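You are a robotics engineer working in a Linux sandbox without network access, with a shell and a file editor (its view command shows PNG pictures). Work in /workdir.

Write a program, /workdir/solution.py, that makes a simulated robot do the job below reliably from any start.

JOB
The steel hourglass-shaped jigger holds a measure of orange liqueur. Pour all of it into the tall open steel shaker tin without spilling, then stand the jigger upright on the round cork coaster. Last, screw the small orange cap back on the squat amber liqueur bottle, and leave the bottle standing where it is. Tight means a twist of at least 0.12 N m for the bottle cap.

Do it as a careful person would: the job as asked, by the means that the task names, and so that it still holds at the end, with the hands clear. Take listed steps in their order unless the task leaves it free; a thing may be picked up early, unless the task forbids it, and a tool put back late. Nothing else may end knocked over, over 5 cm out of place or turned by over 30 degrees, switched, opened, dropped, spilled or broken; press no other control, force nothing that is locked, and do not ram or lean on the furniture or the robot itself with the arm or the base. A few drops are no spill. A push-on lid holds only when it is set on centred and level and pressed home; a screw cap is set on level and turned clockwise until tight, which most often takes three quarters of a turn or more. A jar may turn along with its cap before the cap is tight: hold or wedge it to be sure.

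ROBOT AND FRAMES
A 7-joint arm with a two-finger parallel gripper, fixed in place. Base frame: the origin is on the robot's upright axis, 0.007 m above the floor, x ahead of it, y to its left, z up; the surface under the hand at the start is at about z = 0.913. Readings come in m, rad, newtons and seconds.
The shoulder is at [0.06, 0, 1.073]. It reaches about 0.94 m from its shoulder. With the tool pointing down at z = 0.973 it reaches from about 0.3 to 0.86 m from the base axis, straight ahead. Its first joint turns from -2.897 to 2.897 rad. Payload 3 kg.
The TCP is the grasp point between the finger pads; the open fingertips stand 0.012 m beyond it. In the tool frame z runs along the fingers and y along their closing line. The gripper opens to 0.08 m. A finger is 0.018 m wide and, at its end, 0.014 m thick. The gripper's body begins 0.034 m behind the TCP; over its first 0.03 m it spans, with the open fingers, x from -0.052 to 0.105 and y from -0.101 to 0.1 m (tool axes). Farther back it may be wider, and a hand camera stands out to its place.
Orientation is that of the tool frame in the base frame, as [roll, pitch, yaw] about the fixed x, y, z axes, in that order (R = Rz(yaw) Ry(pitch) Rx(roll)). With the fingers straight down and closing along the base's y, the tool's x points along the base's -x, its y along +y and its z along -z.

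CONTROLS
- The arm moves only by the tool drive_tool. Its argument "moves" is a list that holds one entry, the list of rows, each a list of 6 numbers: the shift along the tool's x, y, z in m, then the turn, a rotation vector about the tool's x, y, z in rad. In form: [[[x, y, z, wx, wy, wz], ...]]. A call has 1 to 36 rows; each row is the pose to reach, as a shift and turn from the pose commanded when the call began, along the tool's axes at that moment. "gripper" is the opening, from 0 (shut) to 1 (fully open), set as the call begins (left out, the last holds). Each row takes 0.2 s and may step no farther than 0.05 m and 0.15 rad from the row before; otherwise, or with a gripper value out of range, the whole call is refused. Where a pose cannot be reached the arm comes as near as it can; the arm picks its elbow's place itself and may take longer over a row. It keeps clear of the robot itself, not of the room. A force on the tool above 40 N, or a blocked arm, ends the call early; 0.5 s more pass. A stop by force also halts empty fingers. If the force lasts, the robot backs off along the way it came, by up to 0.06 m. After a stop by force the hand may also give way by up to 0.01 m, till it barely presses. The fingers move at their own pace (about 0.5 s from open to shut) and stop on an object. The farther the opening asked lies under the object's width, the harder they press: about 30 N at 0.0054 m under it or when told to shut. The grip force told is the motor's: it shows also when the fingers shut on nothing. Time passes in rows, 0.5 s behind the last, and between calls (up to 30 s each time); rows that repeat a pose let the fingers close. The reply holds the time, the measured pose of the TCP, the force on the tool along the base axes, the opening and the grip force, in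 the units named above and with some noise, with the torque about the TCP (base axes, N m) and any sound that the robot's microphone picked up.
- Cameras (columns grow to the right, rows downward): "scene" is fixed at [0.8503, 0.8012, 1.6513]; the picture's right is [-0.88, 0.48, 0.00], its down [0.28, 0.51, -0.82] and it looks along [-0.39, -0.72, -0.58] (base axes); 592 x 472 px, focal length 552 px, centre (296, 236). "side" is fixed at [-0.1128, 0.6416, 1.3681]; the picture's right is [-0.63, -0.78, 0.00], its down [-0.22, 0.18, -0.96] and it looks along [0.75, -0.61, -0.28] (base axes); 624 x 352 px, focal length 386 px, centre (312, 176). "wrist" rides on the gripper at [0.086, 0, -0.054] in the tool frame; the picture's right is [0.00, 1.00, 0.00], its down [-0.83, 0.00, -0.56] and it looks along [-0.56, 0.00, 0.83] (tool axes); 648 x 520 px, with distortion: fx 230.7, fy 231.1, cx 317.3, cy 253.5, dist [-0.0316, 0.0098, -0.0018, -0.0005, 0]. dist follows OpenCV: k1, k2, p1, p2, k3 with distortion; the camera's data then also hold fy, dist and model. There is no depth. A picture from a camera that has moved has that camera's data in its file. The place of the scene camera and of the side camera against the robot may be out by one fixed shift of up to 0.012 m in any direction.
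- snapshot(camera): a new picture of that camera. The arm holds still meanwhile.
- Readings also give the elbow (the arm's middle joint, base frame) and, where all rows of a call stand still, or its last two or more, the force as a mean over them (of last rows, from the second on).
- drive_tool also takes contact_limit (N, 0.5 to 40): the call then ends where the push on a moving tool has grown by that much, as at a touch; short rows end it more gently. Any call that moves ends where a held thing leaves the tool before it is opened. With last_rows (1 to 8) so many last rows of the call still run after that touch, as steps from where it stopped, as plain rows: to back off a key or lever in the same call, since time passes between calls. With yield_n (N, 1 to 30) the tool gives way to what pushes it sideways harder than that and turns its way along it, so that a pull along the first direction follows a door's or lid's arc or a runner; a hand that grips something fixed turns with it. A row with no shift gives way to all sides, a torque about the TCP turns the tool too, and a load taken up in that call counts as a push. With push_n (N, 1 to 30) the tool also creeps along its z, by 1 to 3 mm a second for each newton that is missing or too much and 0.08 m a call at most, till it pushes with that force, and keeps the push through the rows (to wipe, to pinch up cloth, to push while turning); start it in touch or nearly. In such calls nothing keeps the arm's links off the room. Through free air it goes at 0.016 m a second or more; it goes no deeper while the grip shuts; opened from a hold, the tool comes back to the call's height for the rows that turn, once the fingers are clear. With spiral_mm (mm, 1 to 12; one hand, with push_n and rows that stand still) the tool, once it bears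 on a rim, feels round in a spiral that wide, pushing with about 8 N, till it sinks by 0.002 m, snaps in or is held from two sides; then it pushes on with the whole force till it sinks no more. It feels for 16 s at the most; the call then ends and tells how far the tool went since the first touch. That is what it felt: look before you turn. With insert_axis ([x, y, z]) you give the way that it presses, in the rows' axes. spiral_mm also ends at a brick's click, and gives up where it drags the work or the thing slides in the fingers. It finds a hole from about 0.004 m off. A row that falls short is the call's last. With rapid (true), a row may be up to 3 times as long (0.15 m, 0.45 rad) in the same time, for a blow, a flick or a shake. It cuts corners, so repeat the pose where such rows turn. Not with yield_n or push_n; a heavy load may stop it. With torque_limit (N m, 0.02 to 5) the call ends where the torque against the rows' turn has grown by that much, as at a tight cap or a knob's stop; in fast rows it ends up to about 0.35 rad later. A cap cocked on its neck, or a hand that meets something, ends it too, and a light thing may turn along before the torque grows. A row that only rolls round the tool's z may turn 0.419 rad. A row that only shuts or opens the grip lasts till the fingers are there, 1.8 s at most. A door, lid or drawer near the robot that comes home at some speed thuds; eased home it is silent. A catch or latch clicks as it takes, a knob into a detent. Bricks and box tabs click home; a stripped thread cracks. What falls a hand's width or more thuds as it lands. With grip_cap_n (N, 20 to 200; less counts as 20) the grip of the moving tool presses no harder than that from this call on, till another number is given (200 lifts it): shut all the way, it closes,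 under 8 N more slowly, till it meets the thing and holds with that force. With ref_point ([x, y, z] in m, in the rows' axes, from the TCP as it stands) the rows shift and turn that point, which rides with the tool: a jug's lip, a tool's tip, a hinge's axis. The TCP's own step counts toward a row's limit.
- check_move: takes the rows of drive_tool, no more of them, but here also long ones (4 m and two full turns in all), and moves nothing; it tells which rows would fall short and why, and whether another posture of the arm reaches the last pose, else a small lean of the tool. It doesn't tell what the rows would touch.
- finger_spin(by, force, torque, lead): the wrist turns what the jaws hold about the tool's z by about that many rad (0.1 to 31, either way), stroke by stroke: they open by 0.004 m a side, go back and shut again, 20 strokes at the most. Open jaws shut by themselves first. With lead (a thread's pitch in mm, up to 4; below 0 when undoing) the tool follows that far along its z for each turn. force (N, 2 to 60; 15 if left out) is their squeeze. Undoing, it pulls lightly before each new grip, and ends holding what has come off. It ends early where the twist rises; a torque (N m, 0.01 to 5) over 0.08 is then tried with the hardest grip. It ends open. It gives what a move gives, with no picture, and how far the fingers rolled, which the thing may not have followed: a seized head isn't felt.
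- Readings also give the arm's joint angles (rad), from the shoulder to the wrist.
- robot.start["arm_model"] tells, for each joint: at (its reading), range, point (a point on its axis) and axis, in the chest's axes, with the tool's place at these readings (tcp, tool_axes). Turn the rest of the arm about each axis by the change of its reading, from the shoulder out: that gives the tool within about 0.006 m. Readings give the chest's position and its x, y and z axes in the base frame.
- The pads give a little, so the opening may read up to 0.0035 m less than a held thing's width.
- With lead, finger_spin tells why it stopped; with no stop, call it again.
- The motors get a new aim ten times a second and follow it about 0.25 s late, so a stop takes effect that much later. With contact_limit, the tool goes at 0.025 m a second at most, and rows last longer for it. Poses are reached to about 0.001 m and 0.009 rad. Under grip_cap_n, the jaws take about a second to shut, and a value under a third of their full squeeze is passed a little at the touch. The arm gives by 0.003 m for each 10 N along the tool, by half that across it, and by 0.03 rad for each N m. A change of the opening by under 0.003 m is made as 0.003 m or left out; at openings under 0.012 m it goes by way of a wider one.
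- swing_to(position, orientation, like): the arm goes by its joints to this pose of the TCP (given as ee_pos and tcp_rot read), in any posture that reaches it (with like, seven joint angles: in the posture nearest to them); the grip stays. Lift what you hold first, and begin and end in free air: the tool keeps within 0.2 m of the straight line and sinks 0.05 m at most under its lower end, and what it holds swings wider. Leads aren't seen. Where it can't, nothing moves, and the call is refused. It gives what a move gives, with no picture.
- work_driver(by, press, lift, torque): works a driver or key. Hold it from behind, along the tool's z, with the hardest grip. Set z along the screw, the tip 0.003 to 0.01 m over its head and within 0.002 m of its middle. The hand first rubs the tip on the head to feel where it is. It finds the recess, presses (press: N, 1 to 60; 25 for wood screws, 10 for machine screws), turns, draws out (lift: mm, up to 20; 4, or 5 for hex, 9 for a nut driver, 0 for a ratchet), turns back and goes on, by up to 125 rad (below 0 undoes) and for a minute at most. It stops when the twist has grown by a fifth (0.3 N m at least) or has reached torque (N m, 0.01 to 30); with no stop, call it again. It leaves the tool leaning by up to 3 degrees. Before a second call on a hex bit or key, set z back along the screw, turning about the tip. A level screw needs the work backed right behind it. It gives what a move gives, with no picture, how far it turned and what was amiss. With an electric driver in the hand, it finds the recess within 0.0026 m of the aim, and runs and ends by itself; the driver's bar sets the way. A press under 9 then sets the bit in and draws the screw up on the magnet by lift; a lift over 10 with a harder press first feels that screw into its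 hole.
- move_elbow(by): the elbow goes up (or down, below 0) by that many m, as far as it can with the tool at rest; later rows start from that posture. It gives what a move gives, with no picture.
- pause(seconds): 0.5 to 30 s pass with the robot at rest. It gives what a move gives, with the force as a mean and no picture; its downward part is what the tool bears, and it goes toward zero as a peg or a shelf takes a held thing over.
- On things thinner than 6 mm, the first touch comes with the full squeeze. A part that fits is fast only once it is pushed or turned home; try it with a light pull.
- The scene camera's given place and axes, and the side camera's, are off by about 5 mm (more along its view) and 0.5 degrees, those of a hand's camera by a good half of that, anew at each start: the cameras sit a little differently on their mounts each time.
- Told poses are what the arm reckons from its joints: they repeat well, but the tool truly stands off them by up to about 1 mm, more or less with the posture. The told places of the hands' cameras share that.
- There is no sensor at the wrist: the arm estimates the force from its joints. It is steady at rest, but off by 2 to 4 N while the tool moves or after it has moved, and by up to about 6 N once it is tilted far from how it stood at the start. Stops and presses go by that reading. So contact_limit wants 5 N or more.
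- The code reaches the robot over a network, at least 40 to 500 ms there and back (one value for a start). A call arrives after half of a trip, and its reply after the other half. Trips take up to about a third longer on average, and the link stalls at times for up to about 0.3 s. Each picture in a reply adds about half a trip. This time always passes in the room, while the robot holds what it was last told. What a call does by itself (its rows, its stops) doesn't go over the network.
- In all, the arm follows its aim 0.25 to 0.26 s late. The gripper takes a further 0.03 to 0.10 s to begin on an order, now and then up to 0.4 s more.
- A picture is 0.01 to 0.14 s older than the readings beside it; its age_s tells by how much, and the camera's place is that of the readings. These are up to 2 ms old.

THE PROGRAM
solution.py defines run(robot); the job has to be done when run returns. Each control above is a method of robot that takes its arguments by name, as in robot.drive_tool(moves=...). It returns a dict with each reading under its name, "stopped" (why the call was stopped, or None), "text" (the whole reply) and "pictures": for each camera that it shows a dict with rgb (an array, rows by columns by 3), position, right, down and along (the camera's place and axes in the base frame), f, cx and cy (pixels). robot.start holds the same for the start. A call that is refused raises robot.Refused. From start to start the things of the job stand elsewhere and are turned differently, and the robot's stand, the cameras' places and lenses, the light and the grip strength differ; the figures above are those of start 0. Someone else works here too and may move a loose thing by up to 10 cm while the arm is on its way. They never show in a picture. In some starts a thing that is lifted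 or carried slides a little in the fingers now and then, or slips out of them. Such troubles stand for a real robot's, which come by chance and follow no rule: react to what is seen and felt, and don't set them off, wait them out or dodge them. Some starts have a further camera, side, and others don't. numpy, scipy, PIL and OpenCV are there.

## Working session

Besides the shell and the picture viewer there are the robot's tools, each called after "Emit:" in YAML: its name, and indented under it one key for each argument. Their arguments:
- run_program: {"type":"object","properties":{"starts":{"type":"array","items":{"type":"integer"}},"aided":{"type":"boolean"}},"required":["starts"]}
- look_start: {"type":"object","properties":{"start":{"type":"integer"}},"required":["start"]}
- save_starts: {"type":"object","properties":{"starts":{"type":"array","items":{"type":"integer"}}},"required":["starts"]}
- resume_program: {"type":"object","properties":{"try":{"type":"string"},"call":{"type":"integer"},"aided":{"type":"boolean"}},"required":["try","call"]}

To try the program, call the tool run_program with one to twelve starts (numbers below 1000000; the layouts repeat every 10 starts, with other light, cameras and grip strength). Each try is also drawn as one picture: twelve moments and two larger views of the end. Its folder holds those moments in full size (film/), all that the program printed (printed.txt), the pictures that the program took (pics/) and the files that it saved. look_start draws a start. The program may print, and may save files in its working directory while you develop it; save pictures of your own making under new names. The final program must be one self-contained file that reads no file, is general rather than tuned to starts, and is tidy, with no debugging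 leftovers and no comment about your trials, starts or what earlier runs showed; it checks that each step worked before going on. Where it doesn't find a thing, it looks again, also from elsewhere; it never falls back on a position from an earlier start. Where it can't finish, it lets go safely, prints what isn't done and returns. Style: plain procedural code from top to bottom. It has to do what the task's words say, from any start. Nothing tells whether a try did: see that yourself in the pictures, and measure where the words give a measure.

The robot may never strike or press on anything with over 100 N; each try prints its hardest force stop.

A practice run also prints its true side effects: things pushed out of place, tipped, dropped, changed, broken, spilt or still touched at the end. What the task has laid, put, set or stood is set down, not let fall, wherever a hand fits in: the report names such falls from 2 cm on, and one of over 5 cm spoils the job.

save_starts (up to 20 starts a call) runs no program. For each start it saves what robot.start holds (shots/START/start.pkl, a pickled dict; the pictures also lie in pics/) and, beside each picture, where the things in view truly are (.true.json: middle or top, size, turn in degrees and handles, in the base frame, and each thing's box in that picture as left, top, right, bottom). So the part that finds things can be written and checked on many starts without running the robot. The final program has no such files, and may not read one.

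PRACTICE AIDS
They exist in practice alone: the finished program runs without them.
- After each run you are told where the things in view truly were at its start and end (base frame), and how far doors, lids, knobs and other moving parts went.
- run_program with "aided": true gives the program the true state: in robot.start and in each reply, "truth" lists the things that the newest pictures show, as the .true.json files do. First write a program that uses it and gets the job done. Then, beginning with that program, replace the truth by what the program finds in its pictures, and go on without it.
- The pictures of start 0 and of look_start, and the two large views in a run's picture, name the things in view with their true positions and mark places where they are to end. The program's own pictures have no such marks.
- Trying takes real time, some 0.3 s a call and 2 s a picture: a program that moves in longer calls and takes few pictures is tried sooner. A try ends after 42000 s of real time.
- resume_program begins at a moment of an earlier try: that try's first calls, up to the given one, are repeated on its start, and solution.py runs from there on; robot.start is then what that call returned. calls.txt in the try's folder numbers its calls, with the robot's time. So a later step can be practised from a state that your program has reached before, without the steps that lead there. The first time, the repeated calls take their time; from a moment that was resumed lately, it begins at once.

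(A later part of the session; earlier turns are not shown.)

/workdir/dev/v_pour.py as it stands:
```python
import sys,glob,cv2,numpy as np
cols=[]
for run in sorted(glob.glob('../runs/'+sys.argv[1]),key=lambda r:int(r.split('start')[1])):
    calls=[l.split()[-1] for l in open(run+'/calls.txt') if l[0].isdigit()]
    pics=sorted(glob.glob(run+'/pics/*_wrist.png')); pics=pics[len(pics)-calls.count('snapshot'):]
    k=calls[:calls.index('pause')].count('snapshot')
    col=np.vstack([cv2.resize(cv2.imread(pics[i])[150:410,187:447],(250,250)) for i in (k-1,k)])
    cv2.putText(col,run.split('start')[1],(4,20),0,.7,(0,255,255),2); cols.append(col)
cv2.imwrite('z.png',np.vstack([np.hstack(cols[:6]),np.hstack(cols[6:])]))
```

Emit:
run_program:
  starts: [1200,2311,3422,4533,5644,6755,7866,8977,9088,10199,21304,32417]

```text
start 1200: the program ran to its end; ended at 892 s after 510 calls; force stops 0; side effects: none; picture: runs/035_start1200/film.png
truly, at the start (base frame, m): jigger middle [0.756, 0.281, 0.988], turned -111.0 degrees; shaker tin middle [0.602, 0.198, 1.01], turned 163.0 degrees; coaster top [0.427, 0.254, 0.933], turned 160.0 degrees; orange liqueur bottle middle [0.747, -0.028, 1.036], turned -75.0 degrees
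truly, at the end (base frame, m): jigger middle [0.428, 0.255, 0.994], turned -81.0 degrees; shaker tin middle [0.602, 0.198, 1.01], turned 163.0 degrees; coaster top [0.427, 0.254, 0.933], turned 160.0 degrees; orange liqueur bottle middle [0.744, -0.029, 1.036], turned -74.0 degrees; bottle cap middle [0.744, -0.029, 1.136], turned 35.0 degrees; bottle pourer middle [0.865, 0.039, 1.3], turned -135.0 degrees
Trouble: stopped in row 8: the held thing left the tool.
The cap is tight: it takes a twist of 0.19 N m.
Done.

start 2311: the program ran to its end; ended at 676 s after 443 calls; force stops 0; side effects: none; picture: runs/035_start2311/film.png
truly, at the start (base frame, m): jigger middle [0.333, 0.413, 0.973], turned 35.0 degrees; shaker tin middle [0.628, 0.577, 0.995], turned -115.0 degrees; coaster top [0.197, 0.492, 0.918], turned -176.0 degrees; orange liqueur bottle middle [0.535, 0.222, 1.021], turned -117.0 degrees; bottle pourer middle [0.594, 0.342, 1.285], turned -133.0 degrees
truly, at the end (base frame, m): jigger middle [0.193, 0.49, 0.979], turned 75.0 degrees; shaker tin middle [0.628, 0.577, 0.995], turned -115.0 degrees; coaster top [0.197, 0.492, 0.918], turned -176.0 degrees; orange liqueur bottle middle [0.538, 0.221, 1.021], turned -119.0 degrees; bottle pourer middle [0.594, 0.342, 1.285], turned -133.0 degrees; bottle cap middle [0.538, 0.221, 1.122], turned -23.0 degrees; mezcal bottle middle [0.594, 0.342, 1.087], turned -133.0 degrees
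The cap is tight: it takes a twist of 0.18 N m.
Done.

start 3422: the program ran to its end; ended at 645 s after 426 calls; force stops 0; side effects: none; picture: runs/035_start3422/film.png
truly, at the start (base frame, m): jigger middle [0.656, 0.132, 0.982], turned 29.0 degrees; shaker tin middle [0.683, 0.297, 1.004], turned -41.0 degrees; coaster top [0.472, 0.363, 0.927], turned -136.0 degrees; orange liqueur bottle middle [0.784, 0.18, 1.03], turned -81.0 degrees
truly, at the end (base frame, m): jigger middle [0.468, 0.361, 0.988], turned 62.0 degrees; shaker tin middle [0.683, 0.297, 1.004], turned -41.0 degrees; coaster top [0.472, 0.363, 0.927], turned -136.0 degrees; orange liqueur bottle middle [0.784, 0.183, 1.03], turned -82.0 degrees; bottle cap middle [0.784, 0.183, 1.131], turned 83.0 degrees; bottle pourer middle [0.895, 0.108, 1.294], turned -135.0 degrees
The cap is tight: it takes a twist of 0.20 N m.
Done.

start 4533: the program ran to its end; ended at 761 s after 461 calls; force stops 0; side effects: none; picture: runs/035_start4533/film.png
truly, at the start (base frame, m): jigger middle [0.636, 0.067, 0.971], turned -145.0 degrees; shaker tin middle [0.853, 0.293, 0.993], turned -165.0 degrees; coaster top [0.468, 0.213, 0.916], turned -84.0 degrees; orange liqueur bottle middle [0.735, -0.056, 1.019], turned 113.0 degrees; bottle pourer middle [0.868, 0.019, 1.283], turned -134.0 degrees
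truly, at the end (base frame, m): jigger middle [0.465, 0.214, 0.977], turned -137.0 degrees; shaker tin middle [0.853, 0.293, 0.993], turned -165.0 degrees; coaster top [0.468, 0.213, 0.916], turned -84.0 degrees; orange liqueur bottle middle [0.736, -0.057, 1.019], turned 112.0 degrees; bottle cap middle [0.736, -0.057, 1.12], turned 91.0 degrees; bottle pourer middle [0.868, 0.019, 1.283], turned -134.0 degrees
The cap is tight: it takes a twist of 0.20 N m.
Done.

start 5644: the program ran to its end; ended at 736 s after 470 calls; force stops 0; side effects: none; picture: runs/035_start5644/film.png
truly, at the start (base frame, m): jigger middle [0.616, 0.257, 0.979], turned 46.0 degrees; shaker tin middle [0.894, 0.363, 1.001], turned 105.0 degrees; coaster top [0.505, 0.382, 0.924], turned -82.0 degrees; orange liqueur bottle middle [0.849, -0.023, 1.027], turned -91.0 degrees
truly, at the end (base frame, m): jigger middle [0.5, 0.379, 0.985], turned 70.0 degrees; shaker tin middle [0.894, 0.363, 1.001], turned 105.0 degrees; coaster top [0.505, 0.382, 0.924], turned -82.0 degrees; orange liqueur bottle middle [0.846, -0.021, 1.027], turned -93.0 degrees; bottle pourer middle [0.889, 0.124, 1.291], turned -133.0 degrees; bottle cap middle [0.846, -0.021, 1.128], turned -8.0 degrees
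The cap is tight: it takes a twist of 0.20 N m.
Done.

start 6755: the program ran to its end; ended at 729 s after 457 calls; force stops 0; side effects: none; picture: runs/035_start6755/film.png
truly, at the start (base frame, m): jigger middle [0.682, 0.095, 0.979], turned 61.0 degrees; shaker tin middle [0.769, 0.387, 1.001], turned -26.0 degrees; coaster top [0.458, 0.318, 0.924], turned -27.0 degrees; orange liqueur bottle middle [0.836, 0.238, 1.027], turned -68.0 degrees; martini glass middle [0.385, 0.476, 1.001], turned 117.0 degrees; shaker cap middle [0.591, 0.448, 1.004], turned 137.0 degrees; coaster middle [0.458, 0.318, 0.921], turned -27.0 degrees
truly, at the end (base frame, m): jigger middle [0.454, 0.316, 0.985], turned 113.0 degrees; shaker tin middle [0.769, 0.387, 1.001], turned -26.0 degrees; coaster top [0.458, 0.318, 0.924], turned -27.0 degrees; orange liqueur bottle middle [0.834, 0.236, 1.027], turned -67.0 degrees; bottle pourer middle [0.878, 0.074, 1.291], turned -133.0 degrees; bottle cap middle [0.834, 0.236, 1.128], turned 6.0 degrees
The cap is tight: it takes a twist of 0.19 N m.
Done.

start 7866: the program ran to its end; ended at 605 s after 424 calls; force stops 0; side effects: none; picture: runs/035_start7866/film.png
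truly, at the start (base frame, m): jigger middle [0.553, 0.247, 0.972], turned -129.0 degrees; shaker tin middle [0.773, 0.473, 0.994], turned -1.0 degrees; coaster top [0.494, 0.353, 0.917], turned 32.0 degrees; orange liqueur bottle middle [0.768, 0.042, 1.02], turned 143.0 degrees
truly, at the end (base frame, m): jigger middle [0.491, 0.351, 0.978], turned -127.0 degrees; shaker tin middle [0.773, 0.473, 0.994], turned -1.0 degrees; coaster top [0.494, 0.353, 0.917], turned 32.0 degrees; orange liqueur bottle middle [0.768, 0.041, 1.02], turned 142.0 degrees; bottle cap middle [0.768, 0.041, 1.12], turned 37.0 degrees; bottle pourer middle [0.924, 0.134, 1.283], turned -128.0 degrees
The cap is tight: it takes a twist of 0.19 N m.
Done.

start 8977: the program ran to its end; ended at 695 s after 465 calls; force stops 0; side effects: none; picture: runs/035_start8977/film.png
truly, at the start (base frame, m): jigger middle [0.36, 0.468, 0.986], turned 94.0 degrees; shaker tin middle [0.689, 0.241, 1.008], turned 43.0 degrees; coaster top [0.407, 0.604, 0.931], turned -94.0 degrees; orange liqueur bottle middle [0.378, 0.294, 1.034], turned 65.0 degrees; bottle pourer middle [0.524, 0.161, 1.298], turned -178.0 degrees; mezcal bottle middle [0.524, 0.161, 1.1], turned -178.0 degrees
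truly, at the end (base frame, m): jigger middle [0.406, 0.604, 0.992], turned 148.0 degrees; shaker tin middle [0.689, 0.241, 1.008], turned 43.0 degrees; coaster top [0.407, 0.604, 0.931], turned -94.0 degrees; orange liqueur bottle middle [0.38, 0.293, 1.034], turned 66.0 degrees; bottle pourer middle [0.524, 0.161, 1.298], turned -178.0 degrees; bottle cap middle [0.38, 0.293, 1.135], turned 9.0 degrees; mezcal bottle middle [0.524, 0.161, 1.1], turned -178.0 degrees
The cap is tight: it takes a twist of 0.21 N m.
Done.

start 9088: the program ran to its end; ended at 715 s after 479 calls; force stops 0; side effects: none; picture: runs/035_start9088/film.png
truly, at the start (base frame, m): jigger middle [0.536, 0.398, 0.988], turned -47.0 degrees; shaker tin middle [0.785, 0.224, 1.01], turned 128.0 degrees; coaster top [0.427, 0.343, 0.933], turned -145.0 degrees; orange liqueur bottle middle [0.727, 0.048, 1.036], turned -41.0 degrees
truly, at the end (base frame, m): jigger middle [0.429, 0.342, 0.994], turned -131.0 degrees; shaker tin middle [0.785, 0.224, 1.01], turned 128.0 degrees; coaster top [0.427, 0.343, 0.933], turned -145.0 degrees; orange liqueur bottle middle [0.73, 0.05, 1.036], turned -40.0 degrees; bottle cap middle [0.73, 0.05, 1.137], turned 36.0 degrees; bottle pourer middle [0.881, 0.133, 1.3], turned -129.0 degrees
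The cap is tight: it takes a twist of 0.24 N m.
Done.

start 10199: the program ran to its end; ended at 937 s after 490 calls; force stops 0; side effects: none; picture: runs/035_start10199/film.png
truly, at the start (base frame, m): jigger middle [0.484, 0.145, 0.984], turned -32.0 degrees; shaker tin middle [0.74, 0.225, 1.006], turned -35.0 degrees; coaster top [0.466, 0.319, 0.929], turned 123.0 degrees; orange liqueur bottle middle [0.715, -0.017, 1.032], turned 68.0 degrees; martini glass middle [0.345, 0.453, 1.005], turned 117.0 degrees
truly, at the end (base frame, m): jigger middle [0.462, 0.318, 0.99], turned 43.0 degrees; shaker tin middle [0.74, 0.225, 1.006], turned -35.0 degrees; coaster top [0.466, 0.319, 0.929], turned 123.0 degrees; orange liqueur bottle middle [0.716, -0.019, 1.032], turned 68.0 degrees; bottle cap middle [0.716, -0.019, 1.132], turned 90.0 degrees; bottle pourer middle [0.836, 0.049, 1.295], turned -133.0 degrees
The cap is tight: it takes a twist of 0.21 N m.
Done.

start 21304: the program ran to its end; ended at 790 s after 475 calls; force stops 0; side effects: none; picture: runs/035_start21304/film.png
truly, at the start (base frame, m): jigger middle [0.616, 0.257, 0.977], turned 46.0 degrees; shaker tin middle [0.894, 0.363, 0.999], turned 105.0 degrees; coaster top [0.505, 0.382, 0.922], turned -82.0 degrees; orange liqueur bottle middle [0.849, -0.023, 1.025], turned -91.0 degrees
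truly, at the end (base frame, m): jigger middle [0.501, 0.379, 0.983], turned 74.0 degrees; shaker tin middle [0.894, 0.363, 0.999], turned 105.0 degrees; coaster top [0.505, 0.382, 0.922], turned -82.0 degrees; orange liqueur bottle middle [0.847, -0.023, 1.025], turned -91.0 degrees; bottle pourer middle [0.889, 0.124, 1.289], turned -133.0 degrees; bottle cap middle [0.847, -0.023, 1.126], turned 3.0 degrees
The cap is tight: it takes a twist of 0.20 N m.
Done.

start 32417: the program ran to its end; ended at 596 s after 408 calls; force stops 0; side effects: none; picture: runs/035_start32417/film.png
truly, at the start (base frame, m): jigger middle [0.36, 0.468, 0.984], turned 94.0 degrees; shaker tin middle [0.689, 0.241, 1.006], turned 43.0 degrees; coaster top [0.407, 0.604, 0.929], turned -94.0 degrees; orange liqueur bottle middle [0.378, 0.294, 1.032], turned 65.0 degrees; bottle pourer middle [0.524, 0.161, 1.296], turned -178.0 degrees; mezcal bottle middle [0.524, 0.161, 1.098], turned -178.0 degrees
truly, at the end (base frame, m): jigger middle [0.405, 0.603, 0.99], turned 158.0 degrees; shaker tin middle [0.689, 0.241, 1.006], turned 43.0 degrees; coaster top [0.407, 0.604, 0.929], turned -94.0 degrees; orange liqueur bottle middle [0.382, 0.295, 1.032], turned 65.0 degrees; bottle pourer middle [0.524, 0.161, 1.296], turned -178.0 degrees; bottle cap middle [0.382, 0.295, 1.133], turned 51.0 degrees; mezcal bottle middle [0.524, 0.161, 1.098], turned -178.0 degrees
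The cap is tight: it takes a twist of 0.17 N m.
Done.
```

View /workdir/runs/035_start1200/film.png

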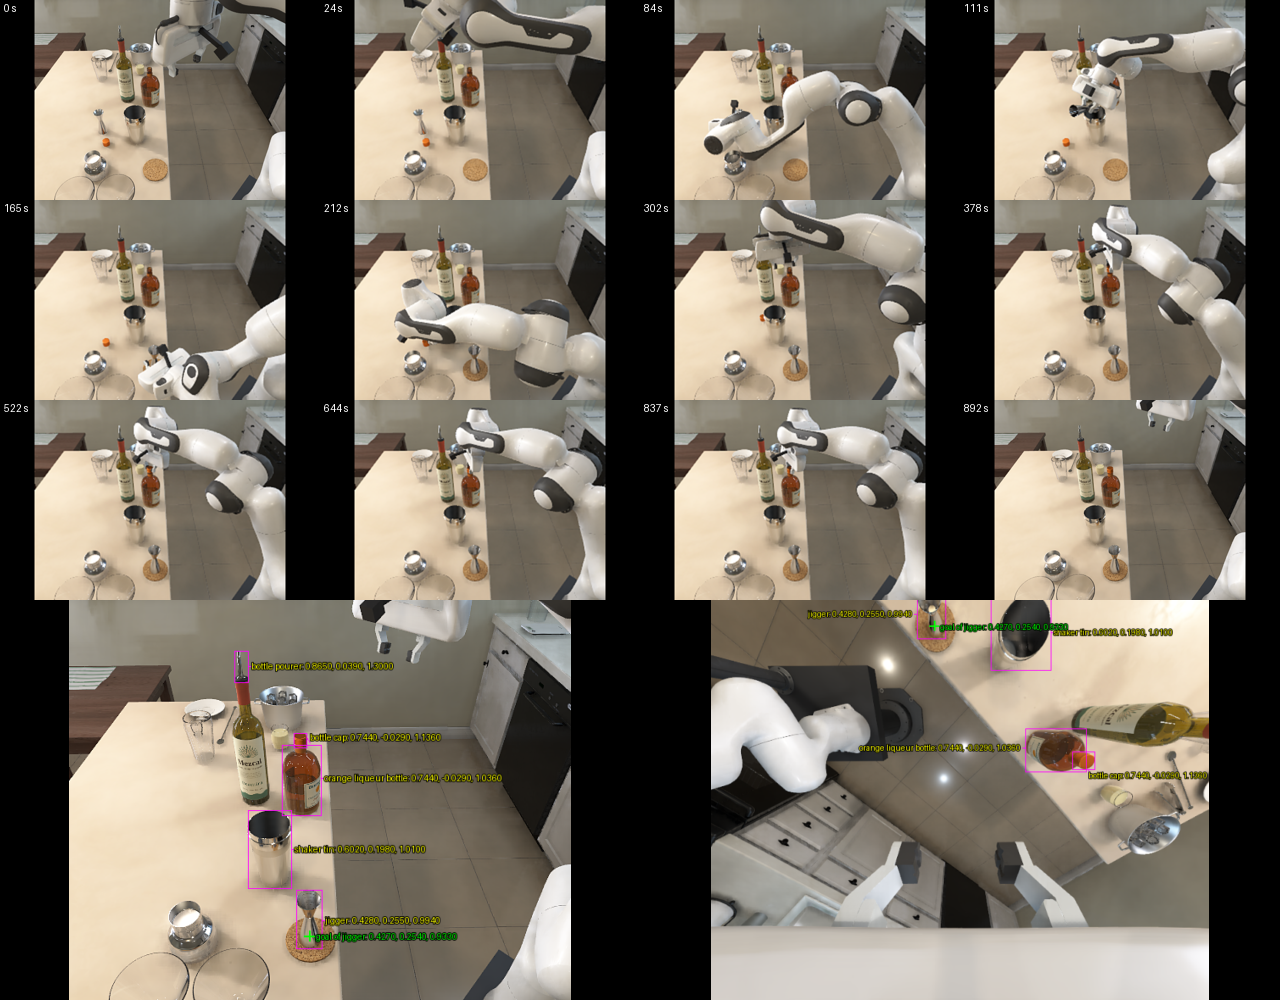

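```bash
cd /workdir/dev && grep -n pause ../runs/035_start1200/calls.txt; python3 v_pour.py '035_*'; cat > v_end.py <<'EOF'
import sys,glob,cv2,numpy as np
ims=[]
for run in sorted(glob.glob('../runs/'+sys.argv[1]),key=lambda r:int(r.split('start')[1])):
    im=cv2.resize(cv2.imread(sorted(glob.glob(run+'/film/*.png'))[-1]),(400,319),interpolation=cv2.INTER_AREA)
    cv2.putText(im,run.split('start')[1],(4,20),0,.7,(0,255,255),2); ims.append(im)
cv2.imwrite('z2.png',np.vstack([np.hstack(ims[i:i+4]) for i in (0,4,8)]))
EOF
python3 v_end.py '035_*'
```

```text
52:52 114.9 s pause
113:113 231.5 s pause
```

View /workdir/dev/z.png

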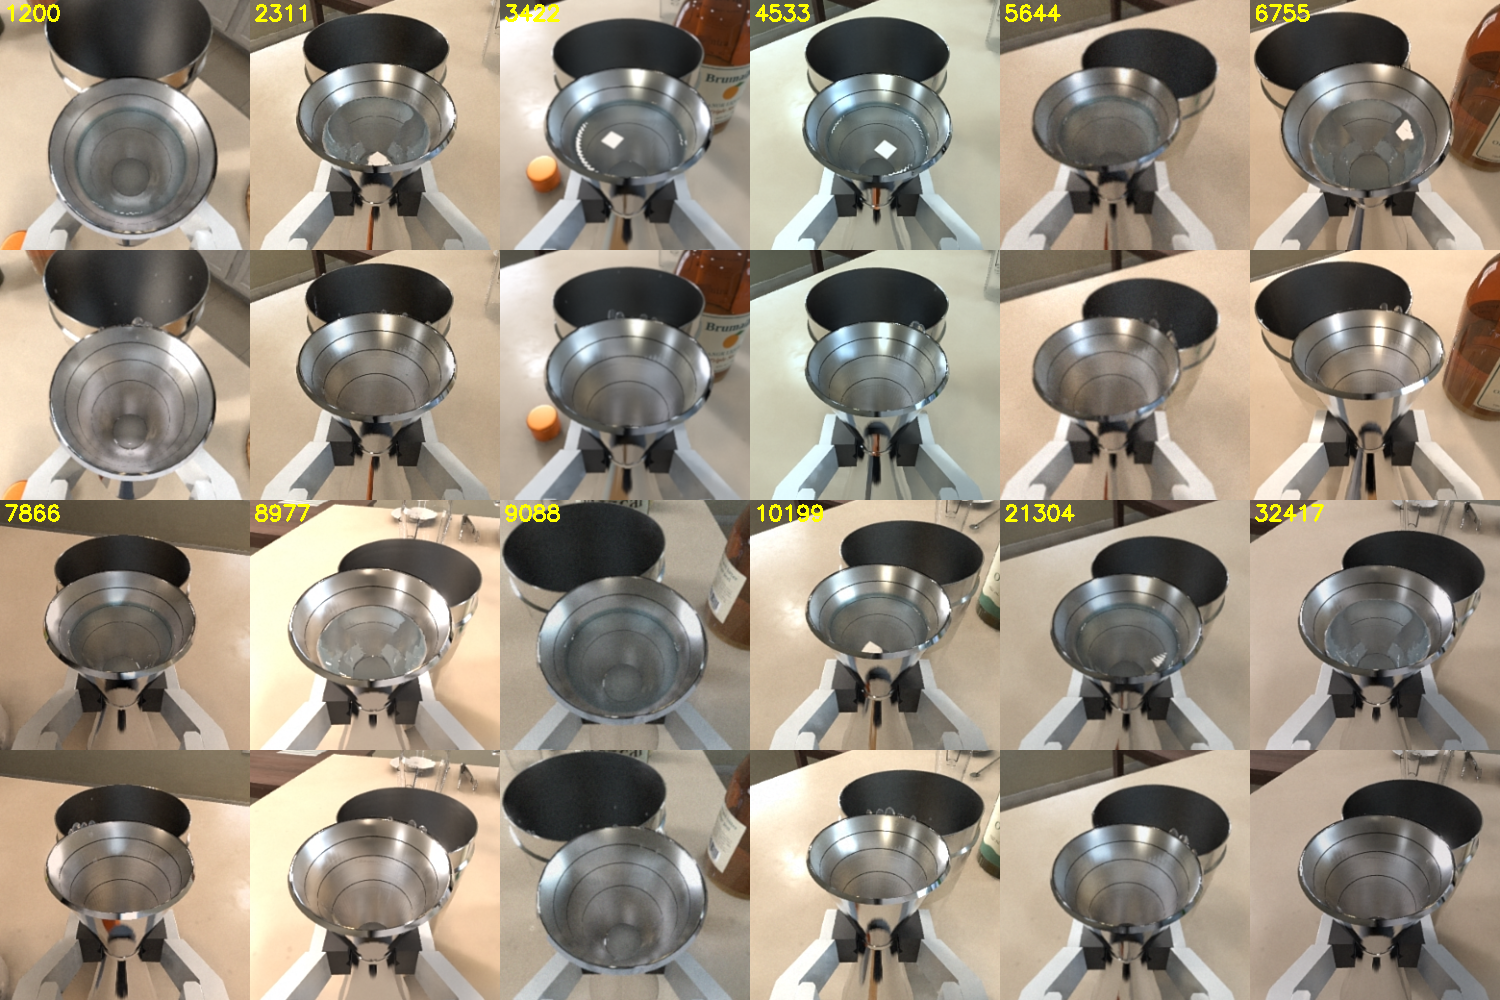

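View /workdir/dev/z2.png

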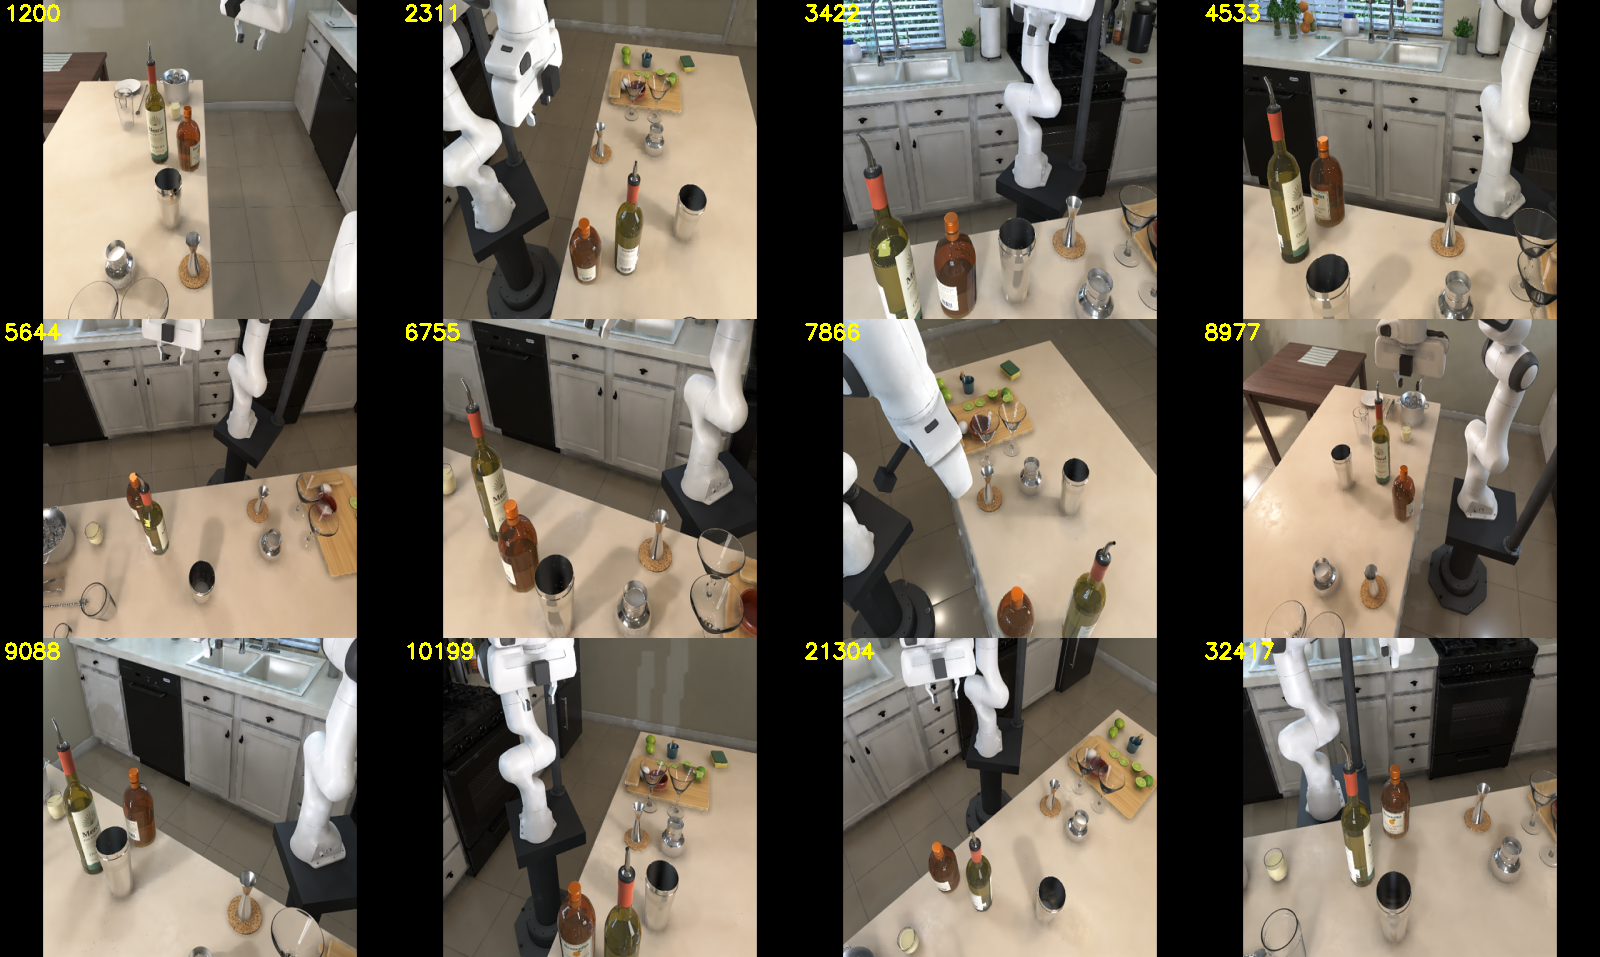

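```bash
cd /workdir && cmp solution.py runs/035_start32417/solution.py && echo same; grep -n -i -E "truth|pickle|open\(|note\(|practice|debug|earlier|^class |^import|^from|print\(" solution.py; tail -45 solution.py
```

```text
same
7:import cv2
8:import numpy as np
9:from scipy import ndimage
10:from scipy.optimize import least_squares
11:from scipy.spatial.transform import Rotation
1573:    print("Doubt: the jigger was tipped right over twice, but does not look empty.")
1662:    print(f"The cap is tight: it takes a twist of {twist:.2f} N m.")
1700:            print(f"Trouble: {trouble}.")
1743:    print("Not done: " + "; ".join(left) + "." if left else "Done.")
        except Exception as trouble:  # whatever it is, the hand must not be left at work
            print(f"Trouble: {trouble}.")
            take_stock(job)


def work(job):
    """Do the steps that are left, in their order."""
    surveyed = False
    while job["steps"]:
        if not job["hold"] and (job["fallen"] or not surveyed):
            survey(job, [name for _, names, _ in job["steps"] for name in names])
            surveyed = True
        if STEPS[1] not in job["steps"] and not on_coaster(job):
            job["steps"].insert(int(bool(job["hold"])), STEPS[1])
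        step, names, _ = job["steps"][0]
        missing = [name for name in names if name not in job["things"]]
        if missing and not job["hold"]:
            raise RuntimeError(f"the {missing[0]} is not found")
        step(job)
        job["steps"].pop(0)


def withdraw(job):
    if job["hold"]:
        put_aside(job)
    go_up(job)


def run(robot):
    job = {
        "robot": robot, "now": robot.start, "arm": read_arm(robot.start), "dice": np.random.default_rng(0),
        "tables": {kind: distance_table(outline) for kind, outline in OUTLINE.items()},
        "mapped": False, "counter": 0.92, "edge": np.ones((1, 1)), "clutter": np.ones((1, 1)),  # till the survey
        "things": {},  # the place of each known thing
        "fallen": {},  # the axis of each thing that is not upright
        "lost": None,  # the thing that was missed in its place
        "hold": None,  # name, foot, axis and width of what is in the fingers, in the tool frame
        "brush": 0.0,  # how far the hand may brush the neighbours of a thing in a tight spot
        "full": True, "spilt": False, "strokes": 0, "steps": list(STEPS)}
    attempt(job, work, 12)
    attempt(job, withdraw, 3)
    left = [text for _, _, text in job["steps"]]
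    if job["spilt"]:
        left.append("the full jigger slipped or fell, so liqueur may be spilt")
    print("Not done: " + "; ".join(left) + "." if left else "Done.")
```

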